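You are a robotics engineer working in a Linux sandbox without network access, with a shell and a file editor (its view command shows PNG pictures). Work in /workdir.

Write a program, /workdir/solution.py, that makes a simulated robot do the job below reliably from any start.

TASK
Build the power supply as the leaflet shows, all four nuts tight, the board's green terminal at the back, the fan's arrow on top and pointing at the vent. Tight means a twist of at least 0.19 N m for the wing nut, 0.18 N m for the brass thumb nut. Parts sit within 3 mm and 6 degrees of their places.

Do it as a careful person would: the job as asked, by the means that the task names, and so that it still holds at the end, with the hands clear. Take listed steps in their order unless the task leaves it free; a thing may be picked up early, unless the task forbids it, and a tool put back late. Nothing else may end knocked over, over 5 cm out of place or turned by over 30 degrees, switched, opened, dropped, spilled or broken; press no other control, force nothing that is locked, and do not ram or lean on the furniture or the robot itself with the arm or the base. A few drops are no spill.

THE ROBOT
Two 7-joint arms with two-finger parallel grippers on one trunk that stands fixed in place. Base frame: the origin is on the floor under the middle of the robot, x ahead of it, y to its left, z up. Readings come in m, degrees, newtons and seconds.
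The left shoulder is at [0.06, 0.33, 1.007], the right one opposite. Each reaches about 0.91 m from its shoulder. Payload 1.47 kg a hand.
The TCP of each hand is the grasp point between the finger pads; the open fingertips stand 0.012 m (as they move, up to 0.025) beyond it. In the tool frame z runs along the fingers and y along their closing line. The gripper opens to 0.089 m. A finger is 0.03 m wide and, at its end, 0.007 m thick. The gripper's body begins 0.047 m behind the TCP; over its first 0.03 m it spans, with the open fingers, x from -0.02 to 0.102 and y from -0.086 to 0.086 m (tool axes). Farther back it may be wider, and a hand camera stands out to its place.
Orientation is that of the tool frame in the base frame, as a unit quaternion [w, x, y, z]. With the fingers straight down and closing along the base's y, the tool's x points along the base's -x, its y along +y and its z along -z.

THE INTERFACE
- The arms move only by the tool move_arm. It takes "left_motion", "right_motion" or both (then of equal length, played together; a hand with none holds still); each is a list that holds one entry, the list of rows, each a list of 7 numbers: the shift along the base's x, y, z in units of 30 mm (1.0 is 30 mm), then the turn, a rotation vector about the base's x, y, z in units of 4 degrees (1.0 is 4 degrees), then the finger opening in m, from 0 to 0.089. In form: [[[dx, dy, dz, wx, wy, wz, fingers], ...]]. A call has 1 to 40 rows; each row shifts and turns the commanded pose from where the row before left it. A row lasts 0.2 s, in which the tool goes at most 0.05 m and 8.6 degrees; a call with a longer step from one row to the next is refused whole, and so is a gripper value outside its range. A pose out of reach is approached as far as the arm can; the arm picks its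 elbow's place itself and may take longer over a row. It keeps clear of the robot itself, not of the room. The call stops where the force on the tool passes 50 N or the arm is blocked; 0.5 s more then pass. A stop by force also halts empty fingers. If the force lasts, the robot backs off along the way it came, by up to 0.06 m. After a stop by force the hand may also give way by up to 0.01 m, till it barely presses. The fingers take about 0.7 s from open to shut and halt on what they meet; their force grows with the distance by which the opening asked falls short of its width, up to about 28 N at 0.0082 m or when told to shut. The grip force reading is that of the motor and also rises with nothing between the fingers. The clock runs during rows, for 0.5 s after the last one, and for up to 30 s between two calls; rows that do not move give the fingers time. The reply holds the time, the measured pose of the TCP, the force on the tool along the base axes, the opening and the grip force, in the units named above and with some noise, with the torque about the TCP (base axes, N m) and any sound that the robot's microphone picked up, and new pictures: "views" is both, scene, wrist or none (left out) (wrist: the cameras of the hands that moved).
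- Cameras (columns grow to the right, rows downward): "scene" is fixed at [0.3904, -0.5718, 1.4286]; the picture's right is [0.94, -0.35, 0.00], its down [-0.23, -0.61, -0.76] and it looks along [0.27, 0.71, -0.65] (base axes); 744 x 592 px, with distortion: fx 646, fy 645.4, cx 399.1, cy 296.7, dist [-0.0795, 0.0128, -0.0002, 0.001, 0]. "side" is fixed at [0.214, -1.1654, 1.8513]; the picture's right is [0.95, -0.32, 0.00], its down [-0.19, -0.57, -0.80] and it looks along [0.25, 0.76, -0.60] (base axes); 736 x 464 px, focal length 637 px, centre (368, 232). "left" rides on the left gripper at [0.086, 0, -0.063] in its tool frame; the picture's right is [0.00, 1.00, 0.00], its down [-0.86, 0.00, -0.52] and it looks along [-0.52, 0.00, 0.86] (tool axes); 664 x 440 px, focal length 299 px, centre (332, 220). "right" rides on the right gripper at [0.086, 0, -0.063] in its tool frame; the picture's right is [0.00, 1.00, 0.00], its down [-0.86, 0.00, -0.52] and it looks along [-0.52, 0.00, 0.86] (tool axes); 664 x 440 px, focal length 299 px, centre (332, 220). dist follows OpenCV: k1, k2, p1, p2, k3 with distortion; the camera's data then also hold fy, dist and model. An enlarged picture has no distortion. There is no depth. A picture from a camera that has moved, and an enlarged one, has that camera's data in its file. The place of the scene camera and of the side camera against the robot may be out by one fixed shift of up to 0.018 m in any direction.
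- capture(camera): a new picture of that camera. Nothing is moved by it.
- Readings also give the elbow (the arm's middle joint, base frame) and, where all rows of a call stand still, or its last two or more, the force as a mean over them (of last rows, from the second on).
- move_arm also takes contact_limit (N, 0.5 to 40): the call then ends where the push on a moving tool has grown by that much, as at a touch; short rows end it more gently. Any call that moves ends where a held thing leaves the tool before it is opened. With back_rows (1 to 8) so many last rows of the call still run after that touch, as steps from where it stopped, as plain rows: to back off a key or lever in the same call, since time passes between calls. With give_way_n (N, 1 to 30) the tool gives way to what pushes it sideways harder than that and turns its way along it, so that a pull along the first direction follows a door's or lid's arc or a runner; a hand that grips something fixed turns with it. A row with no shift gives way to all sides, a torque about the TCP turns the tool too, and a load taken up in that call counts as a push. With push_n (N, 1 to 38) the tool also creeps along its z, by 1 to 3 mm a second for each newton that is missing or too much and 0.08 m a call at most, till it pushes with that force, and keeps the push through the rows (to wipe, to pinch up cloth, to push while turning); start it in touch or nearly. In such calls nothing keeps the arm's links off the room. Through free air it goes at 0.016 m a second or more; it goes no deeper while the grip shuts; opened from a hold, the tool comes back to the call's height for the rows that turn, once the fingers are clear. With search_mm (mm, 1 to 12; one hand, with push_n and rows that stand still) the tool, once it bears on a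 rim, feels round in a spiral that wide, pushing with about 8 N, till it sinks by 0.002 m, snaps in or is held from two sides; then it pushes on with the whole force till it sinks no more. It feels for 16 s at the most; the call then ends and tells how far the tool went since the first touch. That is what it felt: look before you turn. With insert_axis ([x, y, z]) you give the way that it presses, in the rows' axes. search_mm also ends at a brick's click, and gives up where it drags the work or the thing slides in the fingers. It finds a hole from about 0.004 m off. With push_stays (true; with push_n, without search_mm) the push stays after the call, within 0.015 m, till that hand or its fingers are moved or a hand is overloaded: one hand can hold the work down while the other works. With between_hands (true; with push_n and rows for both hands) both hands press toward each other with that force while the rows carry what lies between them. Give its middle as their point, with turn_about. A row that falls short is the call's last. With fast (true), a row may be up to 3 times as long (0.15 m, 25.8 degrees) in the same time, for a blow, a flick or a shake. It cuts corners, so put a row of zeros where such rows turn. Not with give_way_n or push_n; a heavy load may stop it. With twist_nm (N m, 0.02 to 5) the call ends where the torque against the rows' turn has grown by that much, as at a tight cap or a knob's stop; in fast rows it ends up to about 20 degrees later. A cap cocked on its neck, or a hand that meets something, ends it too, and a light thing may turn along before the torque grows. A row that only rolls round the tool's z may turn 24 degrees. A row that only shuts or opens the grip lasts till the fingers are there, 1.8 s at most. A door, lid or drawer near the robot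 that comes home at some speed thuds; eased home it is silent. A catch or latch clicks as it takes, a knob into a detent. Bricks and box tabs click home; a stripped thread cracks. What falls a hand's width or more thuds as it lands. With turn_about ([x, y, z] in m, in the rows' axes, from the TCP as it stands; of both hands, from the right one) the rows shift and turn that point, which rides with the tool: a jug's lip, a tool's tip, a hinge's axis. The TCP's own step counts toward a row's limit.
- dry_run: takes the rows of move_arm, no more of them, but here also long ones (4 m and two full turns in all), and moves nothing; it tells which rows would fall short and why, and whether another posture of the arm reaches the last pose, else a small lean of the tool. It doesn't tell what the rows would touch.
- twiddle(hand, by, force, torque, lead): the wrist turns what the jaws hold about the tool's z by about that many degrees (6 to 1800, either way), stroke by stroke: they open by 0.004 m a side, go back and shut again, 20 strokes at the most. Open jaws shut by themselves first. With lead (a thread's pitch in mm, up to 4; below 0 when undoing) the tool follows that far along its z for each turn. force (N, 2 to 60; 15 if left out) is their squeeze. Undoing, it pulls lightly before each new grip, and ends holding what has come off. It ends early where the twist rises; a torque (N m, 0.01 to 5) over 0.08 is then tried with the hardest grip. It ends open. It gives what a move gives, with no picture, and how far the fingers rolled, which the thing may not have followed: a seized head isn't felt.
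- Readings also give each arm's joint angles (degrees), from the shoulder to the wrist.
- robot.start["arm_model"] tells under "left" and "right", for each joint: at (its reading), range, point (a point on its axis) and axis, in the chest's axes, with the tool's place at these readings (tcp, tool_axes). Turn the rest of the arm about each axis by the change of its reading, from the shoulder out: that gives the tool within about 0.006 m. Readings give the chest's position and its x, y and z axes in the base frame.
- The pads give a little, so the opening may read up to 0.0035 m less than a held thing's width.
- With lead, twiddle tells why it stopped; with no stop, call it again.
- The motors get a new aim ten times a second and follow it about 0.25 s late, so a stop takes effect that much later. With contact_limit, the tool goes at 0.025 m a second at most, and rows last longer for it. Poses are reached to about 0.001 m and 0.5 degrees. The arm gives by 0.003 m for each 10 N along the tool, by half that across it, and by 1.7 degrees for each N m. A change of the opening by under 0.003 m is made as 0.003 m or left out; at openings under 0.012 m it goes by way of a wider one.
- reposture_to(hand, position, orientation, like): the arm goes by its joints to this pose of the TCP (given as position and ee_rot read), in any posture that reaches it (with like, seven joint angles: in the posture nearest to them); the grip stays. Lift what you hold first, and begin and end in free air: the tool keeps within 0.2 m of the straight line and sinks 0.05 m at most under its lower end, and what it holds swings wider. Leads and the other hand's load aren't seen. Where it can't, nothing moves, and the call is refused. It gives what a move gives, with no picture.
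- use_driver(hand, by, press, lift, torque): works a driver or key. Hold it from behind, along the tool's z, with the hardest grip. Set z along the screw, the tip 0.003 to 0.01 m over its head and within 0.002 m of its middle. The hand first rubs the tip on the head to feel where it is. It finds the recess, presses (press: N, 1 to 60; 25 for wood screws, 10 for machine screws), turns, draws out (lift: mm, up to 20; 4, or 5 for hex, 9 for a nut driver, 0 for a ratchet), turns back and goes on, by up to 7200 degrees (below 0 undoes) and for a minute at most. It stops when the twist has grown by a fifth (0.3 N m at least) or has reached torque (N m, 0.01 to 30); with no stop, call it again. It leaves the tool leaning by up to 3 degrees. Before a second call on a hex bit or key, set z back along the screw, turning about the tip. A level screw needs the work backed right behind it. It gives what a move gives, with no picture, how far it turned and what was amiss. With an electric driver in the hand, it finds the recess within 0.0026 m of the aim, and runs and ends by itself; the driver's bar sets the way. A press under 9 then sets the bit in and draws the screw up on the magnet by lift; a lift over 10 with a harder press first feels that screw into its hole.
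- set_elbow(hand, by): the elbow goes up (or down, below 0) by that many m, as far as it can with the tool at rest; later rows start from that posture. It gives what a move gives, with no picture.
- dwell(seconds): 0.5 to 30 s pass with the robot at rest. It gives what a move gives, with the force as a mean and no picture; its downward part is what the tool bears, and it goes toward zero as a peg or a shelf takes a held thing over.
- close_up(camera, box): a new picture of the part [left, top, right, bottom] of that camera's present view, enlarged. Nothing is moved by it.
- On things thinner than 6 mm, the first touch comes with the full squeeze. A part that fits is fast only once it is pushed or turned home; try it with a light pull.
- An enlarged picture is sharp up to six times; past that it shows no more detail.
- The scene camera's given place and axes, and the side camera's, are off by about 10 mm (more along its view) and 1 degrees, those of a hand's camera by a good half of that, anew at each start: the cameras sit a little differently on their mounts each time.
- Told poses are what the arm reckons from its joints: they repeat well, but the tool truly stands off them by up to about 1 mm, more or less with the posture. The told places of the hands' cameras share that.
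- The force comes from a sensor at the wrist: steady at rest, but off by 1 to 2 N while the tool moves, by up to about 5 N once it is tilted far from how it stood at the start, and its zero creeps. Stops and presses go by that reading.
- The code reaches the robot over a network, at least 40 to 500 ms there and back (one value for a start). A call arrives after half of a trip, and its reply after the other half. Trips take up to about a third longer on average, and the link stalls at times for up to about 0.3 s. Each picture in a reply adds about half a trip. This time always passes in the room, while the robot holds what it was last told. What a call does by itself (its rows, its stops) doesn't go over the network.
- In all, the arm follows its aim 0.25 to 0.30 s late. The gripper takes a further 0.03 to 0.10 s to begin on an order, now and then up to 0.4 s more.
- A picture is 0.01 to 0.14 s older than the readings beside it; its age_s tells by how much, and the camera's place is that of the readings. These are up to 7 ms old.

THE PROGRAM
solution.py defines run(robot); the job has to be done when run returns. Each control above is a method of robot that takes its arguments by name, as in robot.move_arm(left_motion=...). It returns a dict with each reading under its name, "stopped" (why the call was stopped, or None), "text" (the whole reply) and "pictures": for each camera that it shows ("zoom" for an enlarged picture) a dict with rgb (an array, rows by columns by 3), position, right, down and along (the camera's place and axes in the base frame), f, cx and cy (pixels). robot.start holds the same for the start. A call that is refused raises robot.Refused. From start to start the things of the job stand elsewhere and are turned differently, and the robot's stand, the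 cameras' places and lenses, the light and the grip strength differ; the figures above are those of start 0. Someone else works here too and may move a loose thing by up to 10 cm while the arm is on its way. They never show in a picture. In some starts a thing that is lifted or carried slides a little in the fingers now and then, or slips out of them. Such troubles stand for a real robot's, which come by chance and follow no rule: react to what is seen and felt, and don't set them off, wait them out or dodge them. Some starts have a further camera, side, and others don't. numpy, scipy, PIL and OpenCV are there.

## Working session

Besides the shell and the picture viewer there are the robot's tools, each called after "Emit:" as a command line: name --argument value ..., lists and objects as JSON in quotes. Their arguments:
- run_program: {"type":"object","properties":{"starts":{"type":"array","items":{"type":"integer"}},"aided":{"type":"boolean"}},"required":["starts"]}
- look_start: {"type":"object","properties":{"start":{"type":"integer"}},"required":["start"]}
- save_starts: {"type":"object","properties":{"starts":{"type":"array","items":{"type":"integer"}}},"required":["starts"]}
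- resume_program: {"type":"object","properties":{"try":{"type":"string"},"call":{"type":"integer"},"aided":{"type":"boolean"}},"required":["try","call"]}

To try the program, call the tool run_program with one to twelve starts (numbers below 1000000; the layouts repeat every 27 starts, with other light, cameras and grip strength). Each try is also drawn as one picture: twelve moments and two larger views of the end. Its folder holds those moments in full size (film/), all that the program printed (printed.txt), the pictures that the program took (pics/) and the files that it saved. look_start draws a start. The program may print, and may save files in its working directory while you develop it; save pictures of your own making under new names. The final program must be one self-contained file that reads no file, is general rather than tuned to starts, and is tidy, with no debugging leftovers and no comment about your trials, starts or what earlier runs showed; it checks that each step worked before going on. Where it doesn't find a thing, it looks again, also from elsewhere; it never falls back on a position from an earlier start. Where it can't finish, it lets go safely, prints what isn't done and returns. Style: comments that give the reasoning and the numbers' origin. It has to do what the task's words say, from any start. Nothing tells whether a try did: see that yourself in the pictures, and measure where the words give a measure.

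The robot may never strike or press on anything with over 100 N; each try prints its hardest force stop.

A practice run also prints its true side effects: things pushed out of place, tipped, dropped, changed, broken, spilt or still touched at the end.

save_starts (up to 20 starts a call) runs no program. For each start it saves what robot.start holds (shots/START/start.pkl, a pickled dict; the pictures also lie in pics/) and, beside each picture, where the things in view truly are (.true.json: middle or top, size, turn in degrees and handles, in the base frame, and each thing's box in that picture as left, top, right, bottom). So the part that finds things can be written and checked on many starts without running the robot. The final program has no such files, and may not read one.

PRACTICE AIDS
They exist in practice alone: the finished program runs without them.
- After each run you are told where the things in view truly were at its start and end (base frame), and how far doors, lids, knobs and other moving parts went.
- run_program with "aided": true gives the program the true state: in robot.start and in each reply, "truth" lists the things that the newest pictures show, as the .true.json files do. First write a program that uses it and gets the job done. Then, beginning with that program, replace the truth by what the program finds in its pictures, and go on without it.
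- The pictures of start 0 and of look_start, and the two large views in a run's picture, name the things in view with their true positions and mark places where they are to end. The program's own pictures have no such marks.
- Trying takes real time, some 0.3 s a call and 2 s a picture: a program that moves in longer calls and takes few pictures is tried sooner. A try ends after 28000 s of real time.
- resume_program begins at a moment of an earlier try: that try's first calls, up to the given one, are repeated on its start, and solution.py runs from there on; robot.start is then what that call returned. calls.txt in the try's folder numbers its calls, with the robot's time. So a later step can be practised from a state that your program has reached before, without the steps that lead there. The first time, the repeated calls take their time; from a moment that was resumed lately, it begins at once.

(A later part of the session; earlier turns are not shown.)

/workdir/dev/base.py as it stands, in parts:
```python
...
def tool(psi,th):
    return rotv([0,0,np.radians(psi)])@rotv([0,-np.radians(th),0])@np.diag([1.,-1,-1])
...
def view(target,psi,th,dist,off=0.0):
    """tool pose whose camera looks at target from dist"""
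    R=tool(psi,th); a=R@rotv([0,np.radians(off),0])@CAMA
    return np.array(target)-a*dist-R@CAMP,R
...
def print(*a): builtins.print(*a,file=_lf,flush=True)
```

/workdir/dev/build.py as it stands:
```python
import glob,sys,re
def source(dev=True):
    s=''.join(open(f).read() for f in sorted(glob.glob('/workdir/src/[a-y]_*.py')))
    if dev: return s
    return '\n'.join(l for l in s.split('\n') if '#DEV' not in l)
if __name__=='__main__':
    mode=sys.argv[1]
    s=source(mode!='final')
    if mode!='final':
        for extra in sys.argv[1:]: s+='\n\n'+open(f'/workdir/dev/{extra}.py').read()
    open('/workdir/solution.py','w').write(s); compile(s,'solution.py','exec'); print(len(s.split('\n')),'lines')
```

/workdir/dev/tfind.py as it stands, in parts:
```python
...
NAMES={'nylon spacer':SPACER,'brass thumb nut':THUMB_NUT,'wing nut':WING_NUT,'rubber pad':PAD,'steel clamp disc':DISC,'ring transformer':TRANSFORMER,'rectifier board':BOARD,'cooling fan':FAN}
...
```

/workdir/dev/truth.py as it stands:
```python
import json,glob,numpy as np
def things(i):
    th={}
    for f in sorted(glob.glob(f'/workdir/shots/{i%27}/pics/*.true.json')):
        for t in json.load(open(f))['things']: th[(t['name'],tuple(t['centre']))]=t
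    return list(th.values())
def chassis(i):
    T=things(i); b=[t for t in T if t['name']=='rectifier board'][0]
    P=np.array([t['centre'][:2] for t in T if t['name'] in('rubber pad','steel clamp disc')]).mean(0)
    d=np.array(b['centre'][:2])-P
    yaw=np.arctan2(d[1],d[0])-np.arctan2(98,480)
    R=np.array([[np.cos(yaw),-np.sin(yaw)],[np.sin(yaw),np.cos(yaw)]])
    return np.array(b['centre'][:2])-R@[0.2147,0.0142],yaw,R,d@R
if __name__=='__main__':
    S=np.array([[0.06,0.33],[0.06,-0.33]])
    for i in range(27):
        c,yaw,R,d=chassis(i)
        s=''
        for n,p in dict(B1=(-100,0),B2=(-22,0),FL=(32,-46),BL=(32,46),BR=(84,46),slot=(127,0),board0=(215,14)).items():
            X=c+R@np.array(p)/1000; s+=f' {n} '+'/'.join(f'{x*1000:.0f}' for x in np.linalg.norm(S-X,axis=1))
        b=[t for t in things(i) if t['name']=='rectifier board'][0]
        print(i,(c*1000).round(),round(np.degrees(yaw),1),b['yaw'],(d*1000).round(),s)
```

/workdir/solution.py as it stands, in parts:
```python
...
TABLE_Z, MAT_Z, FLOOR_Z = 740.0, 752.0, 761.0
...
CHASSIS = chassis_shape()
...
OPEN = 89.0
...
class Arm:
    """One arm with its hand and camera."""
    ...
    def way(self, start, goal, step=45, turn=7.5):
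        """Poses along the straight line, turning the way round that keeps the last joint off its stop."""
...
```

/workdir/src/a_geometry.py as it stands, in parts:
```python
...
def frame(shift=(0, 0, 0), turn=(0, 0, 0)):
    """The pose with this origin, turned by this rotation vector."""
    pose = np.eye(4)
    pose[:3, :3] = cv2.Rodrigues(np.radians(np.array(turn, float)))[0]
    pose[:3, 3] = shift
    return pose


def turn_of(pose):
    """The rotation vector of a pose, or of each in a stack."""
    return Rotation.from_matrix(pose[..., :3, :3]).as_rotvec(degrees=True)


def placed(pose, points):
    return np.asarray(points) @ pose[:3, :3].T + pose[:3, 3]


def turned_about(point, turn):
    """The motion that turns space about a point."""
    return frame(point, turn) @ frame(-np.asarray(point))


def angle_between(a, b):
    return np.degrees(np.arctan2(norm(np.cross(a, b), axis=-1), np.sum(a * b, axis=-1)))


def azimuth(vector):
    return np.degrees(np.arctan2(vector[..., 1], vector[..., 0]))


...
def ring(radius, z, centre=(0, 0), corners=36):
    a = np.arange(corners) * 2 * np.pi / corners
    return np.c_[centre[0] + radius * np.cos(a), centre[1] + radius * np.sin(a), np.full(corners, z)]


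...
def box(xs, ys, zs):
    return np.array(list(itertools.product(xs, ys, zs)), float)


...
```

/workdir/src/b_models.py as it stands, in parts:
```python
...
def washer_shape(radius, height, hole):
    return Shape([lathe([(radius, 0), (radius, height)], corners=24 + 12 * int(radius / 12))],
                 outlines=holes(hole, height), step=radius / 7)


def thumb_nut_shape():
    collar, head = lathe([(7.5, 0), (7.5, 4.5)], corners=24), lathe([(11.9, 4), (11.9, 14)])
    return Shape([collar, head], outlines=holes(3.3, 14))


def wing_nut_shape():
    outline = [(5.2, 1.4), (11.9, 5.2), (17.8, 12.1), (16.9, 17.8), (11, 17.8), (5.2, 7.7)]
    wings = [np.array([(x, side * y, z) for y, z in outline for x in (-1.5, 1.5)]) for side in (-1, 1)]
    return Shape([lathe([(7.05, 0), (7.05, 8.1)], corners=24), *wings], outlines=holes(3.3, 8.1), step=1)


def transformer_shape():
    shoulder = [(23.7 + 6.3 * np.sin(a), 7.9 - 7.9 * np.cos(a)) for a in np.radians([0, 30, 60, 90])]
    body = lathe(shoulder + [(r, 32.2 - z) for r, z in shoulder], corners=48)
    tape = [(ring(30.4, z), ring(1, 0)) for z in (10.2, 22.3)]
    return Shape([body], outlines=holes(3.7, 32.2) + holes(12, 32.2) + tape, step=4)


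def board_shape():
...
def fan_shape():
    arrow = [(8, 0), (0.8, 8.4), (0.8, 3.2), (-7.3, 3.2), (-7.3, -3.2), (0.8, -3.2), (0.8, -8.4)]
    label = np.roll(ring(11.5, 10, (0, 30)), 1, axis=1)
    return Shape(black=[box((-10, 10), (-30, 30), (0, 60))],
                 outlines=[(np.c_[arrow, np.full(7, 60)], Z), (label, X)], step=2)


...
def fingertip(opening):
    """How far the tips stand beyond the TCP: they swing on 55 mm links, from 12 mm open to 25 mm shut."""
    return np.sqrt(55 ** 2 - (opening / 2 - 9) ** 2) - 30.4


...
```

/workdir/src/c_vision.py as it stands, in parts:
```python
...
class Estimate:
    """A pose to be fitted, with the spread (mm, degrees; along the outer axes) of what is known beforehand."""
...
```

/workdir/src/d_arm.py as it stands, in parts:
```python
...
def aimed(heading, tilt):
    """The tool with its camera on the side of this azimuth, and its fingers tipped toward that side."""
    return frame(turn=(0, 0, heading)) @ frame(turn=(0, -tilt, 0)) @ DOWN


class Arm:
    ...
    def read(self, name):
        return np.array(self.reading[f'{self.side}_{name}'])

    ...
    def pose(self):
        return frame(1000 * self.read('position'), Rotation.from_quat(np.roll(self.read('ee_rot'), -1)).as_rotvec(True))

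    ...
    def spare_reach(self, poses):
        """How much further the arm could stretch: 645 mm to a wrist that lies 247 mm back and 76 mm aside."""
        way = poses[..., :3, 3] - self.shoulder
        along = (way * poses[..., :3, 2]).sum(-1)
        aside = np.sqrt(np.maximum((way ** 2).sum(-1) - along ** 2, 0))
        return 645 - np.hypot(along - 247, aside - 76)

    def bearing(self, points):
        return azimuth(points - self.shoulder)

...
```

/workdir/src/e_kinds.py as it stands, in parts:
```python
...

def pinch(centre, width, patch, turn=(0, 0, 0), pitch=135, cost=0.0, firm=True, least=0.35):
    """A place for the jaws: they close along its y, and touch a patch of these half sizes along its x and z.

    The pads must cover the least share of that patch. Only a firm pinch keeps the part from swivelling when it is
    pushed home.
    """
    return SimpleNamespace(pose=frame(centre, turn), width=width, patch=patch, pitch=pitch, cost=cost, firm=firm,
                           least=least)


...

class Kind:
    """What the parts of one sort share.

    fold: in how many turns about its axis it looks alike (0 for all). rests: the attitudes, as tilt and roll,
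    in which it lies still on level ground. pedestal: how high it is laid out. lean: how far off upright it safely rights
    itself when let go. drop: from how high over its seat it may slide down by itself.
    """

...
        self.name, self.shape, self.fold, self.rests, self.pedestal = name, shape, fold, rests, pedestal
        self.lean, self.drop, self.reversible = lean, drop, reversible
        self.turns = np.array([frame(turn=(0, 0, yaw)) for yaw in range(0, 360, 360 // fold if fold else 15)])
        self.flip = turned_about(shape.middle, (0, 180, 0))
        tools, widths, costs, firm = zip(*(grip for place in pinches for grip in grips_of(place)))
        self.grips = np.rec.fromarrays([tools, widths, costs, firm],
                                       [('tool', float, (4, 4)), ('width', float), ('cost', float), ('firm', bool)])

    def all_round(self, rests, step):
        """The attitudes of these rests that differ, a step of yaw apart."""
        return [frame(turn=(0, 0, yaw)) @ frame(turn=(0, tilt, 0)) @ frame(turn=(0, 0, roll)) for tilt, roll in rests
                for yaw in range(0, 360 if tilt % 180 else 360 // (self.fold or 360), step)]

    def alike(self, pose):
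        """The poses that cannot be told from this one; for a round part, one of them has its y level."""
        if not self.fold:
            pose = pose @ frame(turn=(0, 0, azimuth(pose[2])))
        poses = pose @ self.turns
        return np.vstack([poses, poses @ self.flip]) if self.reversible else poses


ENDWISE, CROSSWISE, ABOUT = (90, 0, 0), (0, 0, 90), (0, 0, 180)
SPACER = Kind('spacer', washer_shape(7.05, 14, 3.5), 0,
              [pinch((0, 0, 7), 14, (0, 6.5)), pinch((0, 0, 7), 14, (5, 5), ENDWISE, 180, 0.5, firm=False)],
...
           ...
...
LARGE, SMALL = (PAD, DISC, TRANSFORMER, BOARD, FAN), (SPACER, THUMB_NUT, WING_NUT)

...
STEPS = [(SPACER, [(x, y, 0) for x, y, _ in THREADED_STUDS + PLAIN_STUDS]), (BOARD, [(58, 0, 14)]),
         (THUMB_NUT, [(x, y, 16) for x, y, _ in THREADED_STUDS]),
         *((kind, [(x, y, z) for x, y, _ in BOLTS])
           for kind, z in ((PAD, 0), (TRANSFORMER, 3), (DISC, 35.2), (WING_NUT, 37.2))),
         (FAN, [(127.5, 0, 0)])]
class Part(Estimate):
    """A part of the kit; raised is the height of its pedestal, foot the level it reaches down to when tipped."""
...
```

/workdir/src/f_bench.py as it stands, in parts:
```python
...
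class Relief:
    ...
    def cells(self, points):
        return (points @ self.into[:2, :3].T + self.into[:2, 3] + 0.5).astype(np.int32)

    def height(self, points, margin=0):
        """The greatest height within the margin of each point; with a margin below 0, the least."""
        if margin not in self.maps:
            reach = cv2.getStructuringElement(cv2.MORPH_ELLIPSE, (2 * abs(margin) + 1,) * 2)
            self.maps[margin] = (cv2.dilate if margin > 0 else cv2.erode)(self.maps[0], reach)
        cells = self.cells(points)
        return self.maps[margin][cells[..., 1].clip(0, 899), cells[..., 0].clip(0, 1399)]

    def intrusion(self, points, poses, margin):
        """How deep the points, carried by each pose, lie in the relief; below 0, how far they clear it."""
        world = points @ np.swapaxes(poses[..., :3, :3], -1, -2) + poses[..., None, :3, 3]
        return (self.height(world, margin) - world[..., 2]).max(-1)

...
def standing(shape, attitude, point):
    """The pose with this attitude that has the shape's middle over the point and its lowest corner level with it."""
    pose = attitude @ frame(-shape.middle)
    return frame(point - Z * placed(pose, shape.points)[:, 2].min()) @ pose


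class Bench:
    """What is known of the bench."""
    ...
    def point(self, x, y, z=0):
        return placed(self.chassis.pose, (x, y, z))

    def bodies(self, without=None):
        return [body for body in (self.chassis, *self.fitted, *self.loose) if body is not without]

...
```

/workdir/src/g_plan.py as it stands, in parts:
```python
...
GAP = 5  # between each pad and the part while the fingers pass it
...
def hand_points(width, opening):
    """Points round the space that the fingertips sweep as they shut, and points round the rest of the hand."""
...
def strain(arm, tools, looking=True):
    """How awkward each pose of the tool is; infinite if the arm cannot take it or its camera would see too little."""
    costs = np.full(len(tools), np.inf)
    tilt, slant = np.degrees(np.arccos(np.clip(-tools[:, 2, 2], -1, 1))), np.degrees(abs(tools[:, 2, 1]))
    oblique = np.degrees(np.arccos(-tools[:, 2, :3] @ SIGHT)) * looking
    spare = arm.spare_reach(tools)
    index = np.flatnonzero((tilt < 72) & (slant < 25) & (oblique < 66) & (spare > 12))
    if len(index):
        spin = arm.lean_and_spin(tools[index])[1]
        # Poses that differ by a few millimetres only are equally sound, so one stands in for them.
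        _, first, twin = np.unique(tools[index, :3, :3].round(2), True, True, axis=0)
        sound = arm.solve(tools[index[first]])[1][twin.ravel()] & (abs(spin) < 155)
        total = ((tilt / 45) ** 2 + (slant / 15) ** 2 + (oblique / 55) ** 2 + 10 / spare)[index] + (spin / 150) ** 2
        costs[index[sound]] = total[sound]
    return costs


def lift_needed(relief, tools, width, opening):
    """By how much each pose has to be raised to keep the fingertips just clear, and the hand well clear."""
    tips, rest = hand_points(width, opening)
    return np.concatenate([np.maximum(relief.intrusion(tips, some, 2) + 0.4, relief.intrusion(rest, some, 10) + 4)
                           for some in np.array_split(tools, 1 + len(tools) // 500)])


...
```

View /tmp/m.png

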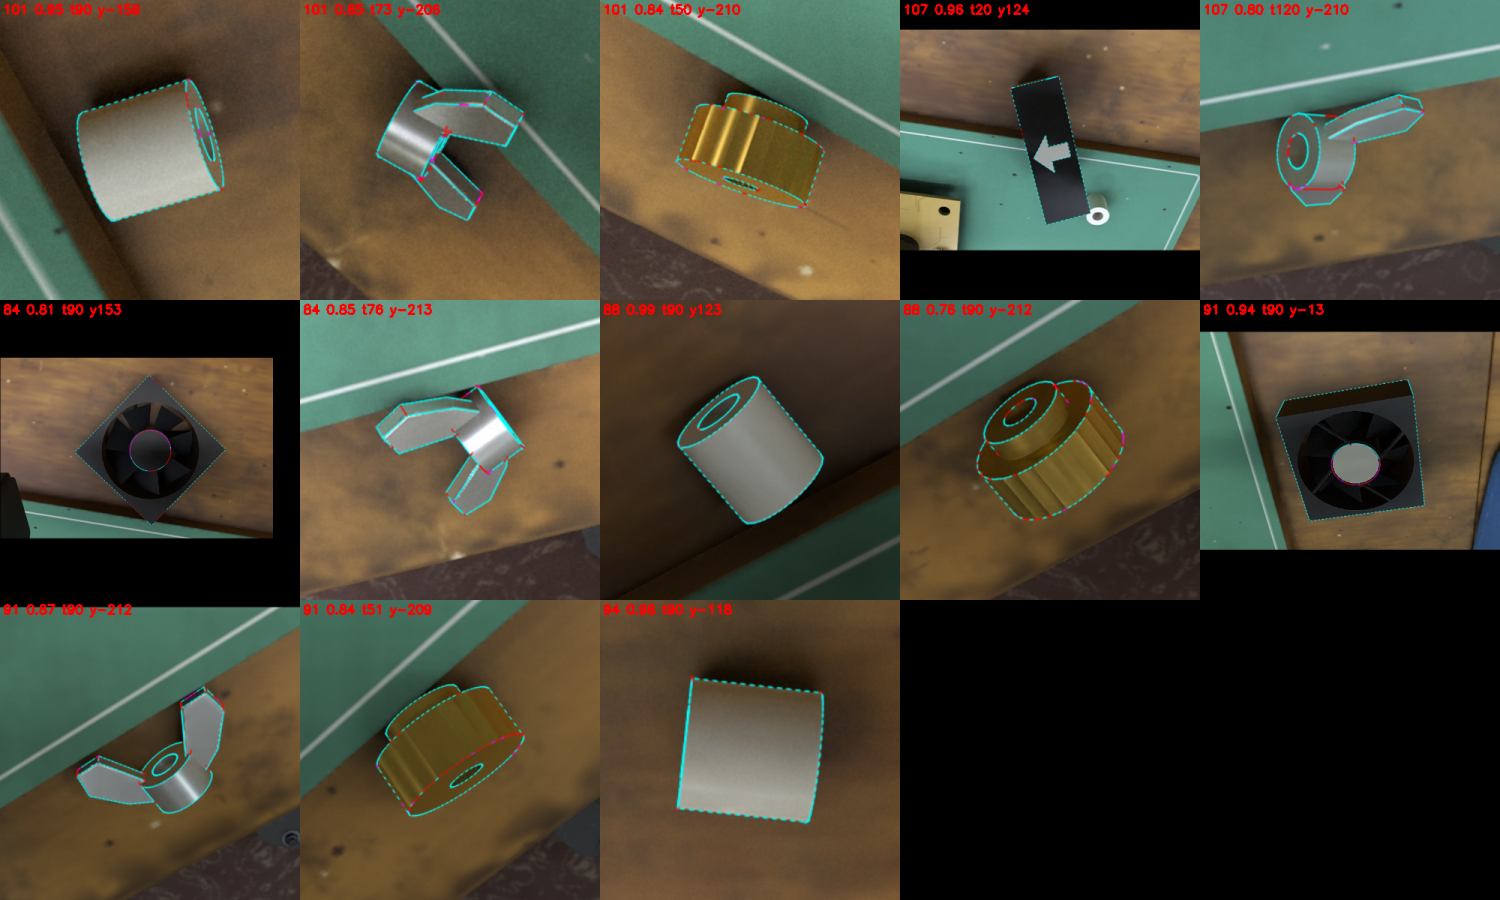

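```bash
cd /workdir; python - <<'E'
p='src/e_kinds.py'; s=open(p).read()
a=s.index("def pinch("); b=s.index("class Kind:")
s=s[:a]+'''def pinch(centre, width, patch, turn=(0, 0, 0), pitch=135, cost=0.0):
    """A firm place for the jaws: they close along its y and touch a patch of these half sizes along its x and z."""
    spots = box(np.linspace(-1, 1, 7) * patch[0], (0,), np.linspace(-1, 1, 7) * patch[1])
    return SimpleNamespace(pose=frame(centre, turn), width=width, pairs=spots[:, None], firm=True, cost=cost,
                           pitches=range(-pitch, pitch + 1, 15))


def loose_pinch(shape, attitude, pitches=range(-180, 180, 15)):
    """Where jaws that close along the attitude's y meet the shape; it may swivel there. None if it would slip out."""
    points = placed(inv(attitude), shape.points)
    low, high = points[:, 1].min(), points[:, 1].max()
    near, far = points[points[:, 1] < low + 0.25], points[points[:, 1] > high - 0.25]
    apart = norm((near[:, None] - far)[..., ::2], axis=-1)
    facing = apart.min(1) < apart.min() + 1
    pairs = np.stack([near, far[apart.argmin(1)]], axis=1)[facing]
    # Rubber surely holds two points that lie within 20 degrees of its closing line.
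    skew = np.degrees(np.arctan2(apart.min(), high - low))
    if skew > 20 or high - low > OPEN - 8:
        return None
    centre = pairs.mean((0, 1))
    return SimpleNamespace(pose=attitude @ frame(centre), width=high - low, pairs=pairs - centre, firm=False,
                           cost=0.5 + (skew / 18) ** 2, pitches=pitches)


def grips_of(pinches, depths=(1, 2, 3, 4.5, 6.5, 9, 13), asides=(-9, 0, 9)):
    """The poses of the tool, in the part's frame, that put enough of a pinch between the pads, each with its cost."""
    grips = []
    for place in filter(None, pinches):
        tip = fingertip(place.width)
        shifts = box(asides, (0,), np.array(depths) - tip)
        for pitch in place.pitches:
            x, _, z = np.moveaxis(placed(inv(aimed(0, pitch)), place.pairs) - shifts[:, None, None], -1, 0)
            # The rubber is 29 mm wide and starts nearly a millimetre up the finger.
            inset = np.minimum(14.5 - abs(x), tip - 0.85 - z).min(-1)
            covered = (inset > 0).mean(-1)
            costs = place.cost + 2 * (1 - covered) + 1.5 / (0.7 + inset.mean(-1).clip(0)) + abs(shifts[:, 0]) / 50
            grips += [(place.pose @ aimed(0, pitch) @ frame(shifts[i]), place.width, costs[i], place.firm)
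                      for i in np.flatnonzero(covered > 0.35)]
    return np.array(grips, [('tool', float, (4, 4)), ('width', float), ('cost', float), ('firm', bool)]).view(np.recarray)


'''+s[b:]
a=s.index("        tools, widths, costs, firm = zip"); b=s.index("    def all_round")
s=s[:a]+'''        self.grips = grips_of([*pinches, *(loose_pinch(shape, frame(turn=turn)) for turn in loose)])

'''+s[b:]
s=s.replace("def __init__(self, name, shape, fold, pinches, rests=((0, 0),), pedestal=0, lean=0, drop=1, reversible=False):","def __init__(self, name, shape, fold, pinches, loose=(), rests=((0, 0),), pedestal=0, lean=0, drop=1,\n                 reversible=False):")
a=s.index("ENDWISE, CROSSWISE"); b=s.index("LARGE, SMALL =")
s=s[:a]+'''SPACER = Kind('spacer', washer_shape(7.05, 14, 3.5), 0, [pinch((0, 0, 7), 14, (0, 6.5))],
              rests=((0, 0), (90, 0)), lean=20, drop=12, reversible=True)
THUMB_NUT = Kind('thumb nut', thumb_nut_shape(), 0, [pinch((0, 0, 9), 23.6, (0, 4.5), pitch=180)],
                 rests=((0, 0), (90, 0), (50, 0), (180, 0)), lean=15)
WING_NUT = Kind('wing nut', wing_nut_shape(), 2, [pinch((0, 0, 4), 14, (0, 3.5), (0, 0, 90), 60)],
                loose=[(0, 0, roll) for roll in (-16.3, -8, 0, 8, 16.3)],
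                rests=((0, 0), (90, -16.3), (90, 16.3), (180, 0)), lean=25)
PAD = Kind('rubber pad', washer_shape(28, 3, 3.75), 0, [pinch((0, 0, 1.5), 56, (0, 1.3), pitch=45)],
           pedestal=10.7, drop=12, reversible=True)
DISC = Kind('steel disc', washer_shape(24, 2, 3.75), 0, [pinch((0, 0, 1), 48, (0, 0.9), pitch=45)],
            pedestal=10.7, drop=3, reversible=True)
TRANSFORMER = Kind('transformer', transformer_shape(), 0, [pinch((0, 0, 16), 60, (0, 9))],
                   rests=((0, 0), (90, 0)), lean=10, reversible=True)
BOARD = Kind('board', board_shape(), 1,
             [pinch((0, y, 1), 70.2, (8, 0.9), (0, 0, yaw), 45, abs(y) / 25) for yaw in (-90, 90)
              for y in (-35, -18, 0, 18, 35)], pedestal=12.2, drop=3)
FAN = Kind('fan', fan_shape(), 1,
           [pinch((0, 0, 48), 60, (8, 9), (0, 0, yaw), 180) for yaw in (0, 180)] +
           [pinch((0, 0, 53), 20, (12, 5), (0, 0, yaw), 60, 0.5) for yaw in (-90, 90)],
           loose=[(-90, 0, 0), (90, 0, 0)], rests=((0, 0), (-90, 0), (90, 0)), lean=8, drop=18)
'''+s[b:]
open(p,'w').write(s)

p='src/g_plan.py'; s=open(p).read()
a=s.index("def lift_needed")
s=s[:a]+'''def lift_needed(relief, tools, width, opening, margin=1):
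    """By how much each pose has to be raised to keep the fingertips just clear, and the hand well clear."""
    tips, rest = hand_points(width, opening)
    return np.concatenate([np.maximum(relief.intrusion(tips, some, margin) + 0.2, relief.intrusion(rest, some, 10) + 4)
                           for some in np.array_split(tools, 1 + len(tools) // 500)])


class Stop:
    """Poses, all equally good, at which a part is taken or left; the tool may stay higher than that by give."""

    def __init__(self, poses, relief, give=0.6, taking=False, final=False, cost=0.0):
        self.poses, self.relief, self.give = poses, relief, give
        self.taking, self.final, self.cost = taking, final, cost

    def table(self, arm, grips):
        """For each grip: its cost here, and the part's pose that gives that cost."""
        tools = (self.poses[:, None] @ grips.tool).reshape(-1, 4, 4)
        costs, lifts = strain(arm, tools, self.taking or self.final), np.zeros(len(tools))
        widths = np.tile(np.ceil(grips.width), len(self.poses))
        for width in np.unique(widths[np.isfinite(costs)]):
            some = np.flatnonzero(np.isfinite(costs) & (widths == width))
            lifts[some] = lift_needed(self.relief, tools[some], width, min(width + 2 * GAP, OPEN))
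            costs[some] += np.where(lifts[some] > self.give, np.inf, 0.15 * np.maximum(lifts[some] + 1, 0))
            # A near miss is allowed, but room to spare is better.
            some = some[lifts[some] <= self.give]
            wide = lift_needed(self.relief, tools[some], width, min(width + 2 * GAP, OPEN), 4)
            costs[some] += np.clip(wide - np.maximum(lifts[some], 0), 0, 6) / 4
        costs, lifts = costs.reshape(len(self.poses), -1), lifts.reshape(len(self.poses), -1)
        best, each = costs.argmin(0), np.arange(len(grips))
        poses = self.poses[best]
        poses[:, 2, 3] += np.maximum(lifts[best, each], 0)
        return np.where(grips.firm | (not self.final), costs[best, each] + self.cost, np.inf), poses


def best_move(arms, grips, source, targets):
    """The cheapest way to take a part at the source and leave it at one of the targets."""
    best = SimpleNamespace(cost=np.inf)
    for arm in arms:
        costs, poses = source.table(arm, grips)
        costs += grips.cost
        for target in sorted(targets, key=lambda stop: stop.cost):
            index = np.flatnonzero(costs + target.cost < best.cost)
            index = index[np.argsort(costs[index])[:1200]]
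            if len(index):
                totals = costs[index] + target.table(arm, grips[index])[0]
                if totals.min() < best.cost:
                    i = index[totals.argmin()]
                    best = SimpleNamespace(cost=totals.min(), arm=arm, grip=grips[[i]], tool=poses[i] @ grips.tool[i],
                                           target=target)
    return best


def free_spots(bench, relief, arms):
    """Up to three places on the mat with room round them, those within easy reach of both arms first."""
    spots = placed(bench.chassis.pose, box(range(-360, 361, 15), range(-170, 81, 15), (MAT_Z - FLOOR_Z,)))
    spots[:, 2] = MAT_Z
    columns, rows = relief.cells(spots).T
    room = cv2.distanceTransform(np.uint8(relief.maps[0] < MAT_Z + 2), cv2.DIST_L2, 3)[rows, columns]
    merit = np.minimum(room, 80) - 0.1 * np.max([norm(spots - arm.shoulder, axis=1) for arm in arms], axis=0)
    merit[room < 42] = -np.inf
    for _ in range(3):
        if np.isfinite(merit.max()):
            yield (spot := spots[merit.argmax()])
            merit[norm(spots - spot, axis=1) < 150] = -np.inf


def resting_stops(arms, kind, spot, relief, rests, onward):
    """The stops for leaving a part at the spot in one of these rests, each with the cost of going on from there."""
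    for attitude in kind.all_round(rests, 30):
        taken = Stop(kind.alike(standing(kind.shape, attitude, spot)), relief, taking=True)
        # Each further move is a further chance of a mishap.
        cost = best_move(arms, kind.grips, taken, onward).cost + 2
        leans = [np.eye(4)]
        if attitude[2, 2] > 0.99 and kind.lean:
            headings = (0, 180) if kind.fold else range(0, 360, 30)
            leans += [frame(turn=(0, 0, heading)) @ frame(turn=(0, kind.lean, 0)) @ frame(turn=(0, 0, -heading))
                      for heading in headings]
        for lean in leans * bool(np.isfinite(cost)):
            poses = kind.alike(standing(kind.shape, attitude @ lean, spot))
            yield Stop(poses, relief, 3, cost=cost + norm(turn_of(lean)) / 25)


def plan_assembly(bench, arms, part, seat):
    """The next move that brings the part toward its seat, with the cost of the whole way."""
    kind, relief = part.kind, bench.relief(bench.bodies(without=part))
    source = Stop(kind.alike(part.pose), relief, taking=True)
    goal = Stop(kind.alike(seat), relief, kind.drop, final=True)
    best = best_move(arms, kind.grips, source, [goal])
    if best.cost < 9 or all(np.isinf(source.table(arm, kind.grips)[0]).all() for arm in arms):
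        return best
    # Stand it up on the mat and take it anew. One that is far from upright has to lie on its side first.
    for spot in free_spots(bench, relief, arms):
        stops = list(resting_stops(arms, kind, spot, relief, kind.rests[:1], [goal]))
        if not kind.reversible and (part.pose[2, 2] < -0.6 or kind.fold == 1 and abs(part.pose[2, 1]) > 0.7):
            stops = list(resting_stops(arms, kind, spot, relief, kind.rests[1:3], stops))
        best = min(best, best_move(arms, kind.grips, source, stops), key=lambda move: move.cost)
        if np.isfinite(best.cost):
            break
    return best


def plan_clearing(bench, arms, part):
    """A move that takes the part out of a tight place by any pinch at all, and leaves it as it lies on free mat."""
    relief = bench.relief(bench.bodies(without=part))
    level = frame(turn=turn_of(inv(part.pose)))
    pinches = [loose_pinch(part.shape, level @ frame(turn=(0, 0, heading)) @ frame(turn=(slant, 0, 0)), range(-15, 75, 10))
               for heading in range(0, 360, 10) for slant in (-24, -12, 0, 12, 24)]
    grips = grips_of(pinches, (-8, -3, -1, 1, 2, 3, 4.5, 6.5, 9), (-12, -10, -7, 0, 7, 10, 12))
    stops = [Stop(np.array([standing(part.shape, frame(turn=(0, 0, yaw)) @ inv(level), spot) for yaw in range(0, 360, 30)]),
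                  relief, 5, cost=rank) for rank, spot in enumerate(free_spots(bench, relief, arms))]
    return best_move(arms, grips, Stop(part.pose[None], relief, taking=True), stops)


def plan(bench, arms, part, seat):
    """The next move for this part: toward its seat, else out of a tight place, else a neighbour out of its way."""
    move = plan_assembly(bench, arms, part, seat)
    move.part = part
    near = [other for other in bench.loose
            if not other.raised and norm(other.middle - part.middle) < other.shape.radius + part.shape.radius + 45]
    for other in sorted(near, key=lambda other: norm(other.middle - part.middle)):
        if move.cost > 22:
            clearing = plan_clearing(bench, arms, other)
            clearing.part, clearing.cost = other, clearing.cost + 12
            move = min(move, clearing, key=lambda move: move.cost)
    return move if np.isfinite(move.cost) else None
'''
s=s.replace("(slant < 25)","(slant < 26)")
s=s.replace('''    """By how much each pose has to be raised to keep the fingertips just clear, and the hand well clear."""
    tips, rest = hand_points(width, opening)
    return np.concatenate([np.maximum(relief.intrusion(tips, some, margin) + 0.2, relief.intrusion(rest, some, 10) + 4)
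                           for some in np.array_split(tools, 1 + len(tools) // 500)])''','''    """By how much each pose has to be raised to keep the fingertips just clear, and the hand well clear."""
    tips, rest = hand_points(width, opening)
    return np.concatenate([np.maximum(relief.intrusion(tips, some, margin) + 0.2, relief.intrusion(rest, some, 10) + 4)
                           for some in np.array_split(tools, 1 + len(tools) // 500)])''')
open(p,'w').write(s)
E
cat > dev/tplan.py <<'E'
import sys; sys.path.insert(0,'/workdir/dev')
from lib import *
import truth
from tfind import NAMES
HARD=pickle.load(open('/workdir/dev/hard.pkl','rb'))
def world(i,seed=0):
    rng=np.random.default_rng(i+100*seed)
    class R: start=pickle.load(open(f'/workdir/shots/{i}/start.pkl','rb'))
    arms=[Arm(R,'right'),Arm(R,'left')]; c,yaw,_,_=truth.chassis(i); C=frame((*(c*1000),761),(0,0,np.degrees(yaw)))
    B=Bench(Estimate(C,0,0,CHASSIS)); g=B.relief([])
    for t in truth.things(i):
        k=NAMES[t['name']]; p=np.array(t['centre'])*1000; tl=t['tilt']%180; y=t['yaw']+180*rng.integers(2)
        if k is WING_NUT: A=frame(turn=(0,0,y+90))@frame(turn=(0,tl,0))@frame(turn=(0,0,16.3*rng.choice([-1,1])))
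        elif 0<tl<30:
            r=ring(40,0); h=g.height(p+r); ax=np.cross((h-h.mean())@r,Z); A=frame(turn=ax/norm(ax)*tl)@frame(turn=(0,0,t['yaw']))
        else: A=frame(turn=(0,0,t['yaw'] if k is FAN and not tl else y))@frame(turn=(0,tl,0))
        P=Part(k,frame(p)@A@frame(-k.shape.middle),raised=k.pedestal); P.pose=frame((0,0,-g.gap(P)))@P.pose
        if k is BOARD: P.pose=C@frame((214.7,14.2,3.5))
        for j,n,H in HARD:
            if j==i and n==k.name and norm(placed(C@H,k.shape.middle)-p)<10: P.pose=C@H
        B.add(P)
    return arms,B
def tilt(T): return round(90-angle_between(-Z,T[:3,0]))
def settle(k,P):
    best=None
    for tl,roll in k.rests+(((180,0),) if k.reversible else ()):
        for T in k.turns:
            up=(frame(turn=(0,tl,0))@frame(turn=(0,0,roll))@T)[2,:3]; u=P[:3,:3]@up; a=angle_between(u,Z)
            if best is None or a<best[0]: best=(a,np.cross(u,Z))
    return standing(k.shape,frame(turn=best[1]/(norm(best[1])+1e-9)*best[0])@frame(turn=turn_of(P)),np.r_[placed(P,k.shape.middle)[:2],MAT_Z])
if __name__=='__main__':
  for i in map(int,sys.argv[1:]):
    arms,B=world(i); out=f'{i}:'; t0=time.process_time()
    for k,seats in STEPS:
        for s in seats:
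            seat=B.chassis.pose@frame(s); part=min((p for p in B.loose if p.kind is k),key=lambda p:norm(p.middle-seat[:3,3])); o=''
            for n in range(5):
                m=plan(B,arms,part,seat)
                if m is None: o+='FAIL'; break
                c,ps=m.target.table(m.arm,m.grip)
                o+=('' if m.part is part else m.part.kind.name[:2].upper())+('*' if m.target.give==5 else '')+f"{m.arm.side[0]}{m.cost:.0f}({-tilt(m.tool)},{-tilt(ps[0]@m.grip.tool[0])})"
                if m.target.final: break
                m.part.pose=settle(m.part.kind,ps[0])
            if m is None or n>(k is WING_NUT) or m.cost>6: out+=f' {k.name[:3]} {o}'
            B.loose.remove(part); part.pose=seat; B.fitted.append(part)
    print(out,f'[{time.process_time()-t0:.0f}s]',flush=True)
E
time (python dev/tplan.py $(seq 0 2 26) > /tmp/o1 2>&1 & python dev/tplan.py $(seq 1 2 26) > /tmp/o2 2>&1; wait); cat /tmp/o1 /tmp/o2 | sort -n
```

```text
0: fan r8(31,45)r3(15,15) [11s]
1: thu *r16(5,5)r7(45,-30)r2(15,15) thu *l16(15,15)r7(45,-30)r2(15,15) [26s]
2: [9s]
3: win *l16(5,5)l10(60,-30)l3(0,0) fan FAIL [9s]
4: spa FAIL fan r7(30,30)l4(30,30) [12s]
5: win *l15(-5,-5)l10(60,-30)l3(0,0) fan r7(15,15)l4(30,30) [10s]
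6: spa *r14(5,5)r9(60,-10)l2(15,15) fan l7(30,30)l3(15,15) [18s]
7: spa *l18(15,15)l10(60,-10)l2(15,15) spa *r18(15,15)l2(0,0) thu l7(45,-30)l1(15,15) [18s]
8: spa r6(30,30) win *l14(5,5)r11(0,65)l3(0,0) [12s]
9: [8s]
10: win *r19(55,55)r11(0,65)l3(0,0) fan r9(45,-37)l3(15,15) [15s]
11: spa *r16(5,5)r2(0,0) [10s]
12: win *l16(-5,-5)r10(45,-21)l3(0,0) [10s]
13: spa FAIL spa r10(60,-10)l2(0,0) fan *r19(45,45)l4(0,0) [11s]
14: spa r8(60,60) fan r6(15,15)l3(15,15) [10s]
15: spa *r18(25,25)l2(15,15) boa FA*l15(15,15)l1(15,15) win *l16(5,5)l11(0,65)l3(0,0) [17s]
16: spa *r16(25,25)r9(60,-10)l2(15,15) [12s]
17: spa l10(60,60) thu *r14(15,15)r7(45,-30)l1(15,15) fan r7(15,15)l3(15,15) [21s]
18: [4s]
19: spa r8(-15,-15) thu *l14(15,15)l7(45,-30)l1(15,15) [18s]
20: spa r9(60,-10)r2(15,15) win *r16(5,5)r10(45,-21)r3(0,0) [10s]
21: spa FA*r22(65,65)FAIL [14s]
22: fan r6(30,30)l3(15,15) [9s]
23: fan FAIL [13s]
24: spa *r16(5,5)r4(30,30) [8s]
25: win *r14(5,5)r10(60,-30)r3(0,0) [12s]
26: win *r16(15,15)r10(45,-21)r3(0,0) fan r8(-3,15) [10s]
real	3m9.492s
user	5m36.932s
sys	0m1.687s
```

```bash
cd /workdir; python - <<'E'
p='src/e_kinds.py'; s=open(p).read()
s=s.replace("np.flatnonzero(covered > 0.35)","np.flatnonzero(covered > (0.35 if place.firm else 0.22))")
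open(p,'w').write(s)
p='src/g_plan.py'; s=open(p).read()
s=s.replace("(-8, -3, -1, 1, 2, 3, 4.5, 6.5, 9), (-12, -10, -7, 0, 7, 10, 12))","(-8, -4, -2, 0, 1, 2, 3, 4.5, 6.5, 9), (-15, -13, -11.5, -10, -7, 0, 7, 10, 12, 14))")
open(p,'w').write(s)
E
cat > /tmp/t.py <<'E'
import sys; sys.path.insert(0,'/workdir/dev')
from tplan import *
for i,k,at in((3,FAN,(300,150)),(23,FAN,(250,150)),(4,SPACER,(56,103)),(13,SPACER,(408,6)),(21,SPACER,(229,117)),(21,FAN,(280,100)),(13,FAN,(328,81))):
    arms,B=world(i); p=min((p for p in B.loose if p.kind is k),key=lambda p:norm(p.middle-B.point(*at)))
    t0=time.process_time(); m=plan_clearing(B,arms,p)
    print(i,k.name,placed(inv(B.chassis.pose),p.middle).round(),[round(norm((p.middle-a.shoulder)[:2])) for a in arms],[round(a.bearing(p.middle)-azimuth(B.chassis.pose[:3,0])) for a in arms],m.cost,time.process_time()-t0, (-tilt(m.tool),m.grip.cost,m.arm.spare_reach(m.tool)) if m.cost<99 else '')
    out=''
    for t in range(20,80,10):
        out+=f' {t}:%.0f'%max(a.spare_reach(frame(p.middle+Z*4)@aimed(a.bearing(p.middle),t)@frame((0,0,-fingertip(20)+2))) for a in arms)
    print('   spare',out)
E
python /tmp/t.py
```

```text
3 fan [305. 153. -10.] [819, 963] [99, 57] inf 0.12086396099999996 
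   spare  20:-11 30:24 40:50 50:65 60:68 70:58
23 fan [260. 152. -11.] [670, 965] [98, 55] inf 0.10754176599999998 
   spare  20:138 30:172 40:197 50:208 60:206 70:194
4 spacer [ 56. 103.  -2.] [875, 805] [114, 68] 6.69480725156019 2.448717194 (25, array([4.14]), np.float64(12.259960586437955))
   spare  20:3 30:39 40:65 50:80 60:84 70:74
13 spacer [408.   6. -14.] [787, 885] [90, 44] inf 2.138264287 
   spare  20:21 30:55 40:81 50:95 60:96 70:85
21 spacer [229. 117. -14.] [824, 850] [97, 51] inf 1.9632073979999998 
   spare  20:-16 30:19 40:44 50:59 60:62 70:52
21 fan [280. 105.  21.] [808, 875] [94, 48] 9.269757386625276 0.3812337499999998 (55, array([5.2]), np.float64(12.298860757778925))
   spare  20:1 30:37 40:65 50:83 60:88 70:80
13 fan [328.  81.  21.] [867, 887] [96, 51] 6.6915017729919075 0.39437141000000153 (45, array([3.88]), np.float64(15.01023298311054))
   spare  20:-58 30:-21 40:7 50:25 60:31 70:25
```

```bash
cd /workdir; python - <<'E'
p='src/g_plan.py'; s=open(p).read()
a=s.index("def plan_clearing"); b=s.index("def plan(bench")
s=s[:a]+'''def plan_clearing(bench, arms, part):
    """A move that takes the part out of a tight place by any pinch at all, and leaves it as it lies on free mat."""
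    relief, attitude = bench.relief(bench.bodies(without=part)), frame(turn=turn_of(part.pose))
    closings = [inv(attitude) @ frame(turn=(0, 0, heading)) @ frame(turn=(slant, 0, 0))
                for heading in range(0, 360, 10) for slant in (-24, -12, 0, 12, 24)]
    grips = grips_of([loose_pinch(part.shape, closing, range(-15, 75, 10)) for closing in closings],
                     (-8, -4, -2, 0, 1, 2, 3, 4.5, 6.5, 9), (-15, -13, -11.5, -10, -7, 0, 7, 10, 12, 14))
    grips = np.concatenate([grips, part.kind.grips]).view(np.recarray)
    attitudes = [frame(turn=(0, 0, yaw)) @ attitude for yaw in range(0, 360, 30)]
    stops = [Stop(np.array([standing(part.shape, attitude, spot) for attitude in attitudes]), relief, 5, cost=rank)
             for rank, spot in enumerate(free_spots(bench, relief, arms))]
    # Failing a square pinch, the jaws come in askew and the part turns to suit them as they shut.
    for skews in ([(0, 0, 0)], [(12, 5, 0), (-12, 5, 0), (0, 5, 12), (0, 5, -12)], [(22, 0, 0), (-22, 0, 0)]):
        moves = []
        for skew in skews:
            askew = grips.copy()
            askew.tool = grips.tool @ turned_about((0, 0, 20), skew)
            moves.append(best_move(arms, askew, Stop(part.pose[None], relief, taking=True), stops))
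        if np.isfinite((best := min(moves, key=lambda move: move.cost)).cost):
            break
    return best


'''+s[b:]
s=s.replace("(slant < 26)","(slant < 27)")
open(p,'w').write(s)
E
sed -i '/out=/,$d' /tmp/t.py; python /tmp/t.py;  python dev/tplan.py 3 4 13 > /tmp/o1 2>&1 & python dev/tplan.py 21 23 > /tmp/o2 2>&1; wait; cat /tmp/o1 /tmp/o2 | sort -n
```

```text
3 fan [305. 153. -10.] [819, 963] [99, 57] 7.582389999507512 0.1370843169999999 (50, array([3.55]), np.float64(30.33187610146672))
23 fan [260. 152. -11.] [670, 965] [98, 55] 1.3266954451071493 0.1708160740000001 (0, array([0.22]), np.float64(35.97593541360948))
4 spacer [ 56. 103.  -2.] [875, 805] [114, 68] 6.69480725156019 2.516185674 (25, array([4.14]), np.float64(12.259960586437955))
13 spacer [408.   6. -14.] [787, 885] [90, 44] 7.2137165009273 3.705900042 (20, array([4.48]), np.float64(22.617218643880392))
21 spacer [229. 117. -14.] [824, 850] [97, 51] inf 3.839179036999999 
21 fan [280. 105.  21.] [808, 875] [94, 48] 2.0629591422305715 0.5777515849999997 (30, array([0.69]), np.float64(32.10411630537408))
13 fan [328.  81.  21.] [867, 887] [96, 51] 6.6915017729919075 0.5717591429999995 (45, array([3.88]), np.float64(15.01023298311054))
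3: win *l16(5,5)l10(60,-30)l3(0,0) fan *r19(50,50)l9(45,-37)r3(15,15) [12s]
4: spa *l19(25,25)l4(45,45) fan r7(30,30)l4(30,30) [13s]
13: spa *r19(20,20)l3(15,15) spa r10(60,-10)l2(0,0) fan *r19(45,45)l4(0,0) [11s]
21: spa FA*r14(30,30)*r18(35,35)l3(30,30) [18s]
23: fan *r13(0,0)l9(45,-37)r2(15,15) [16s]
```

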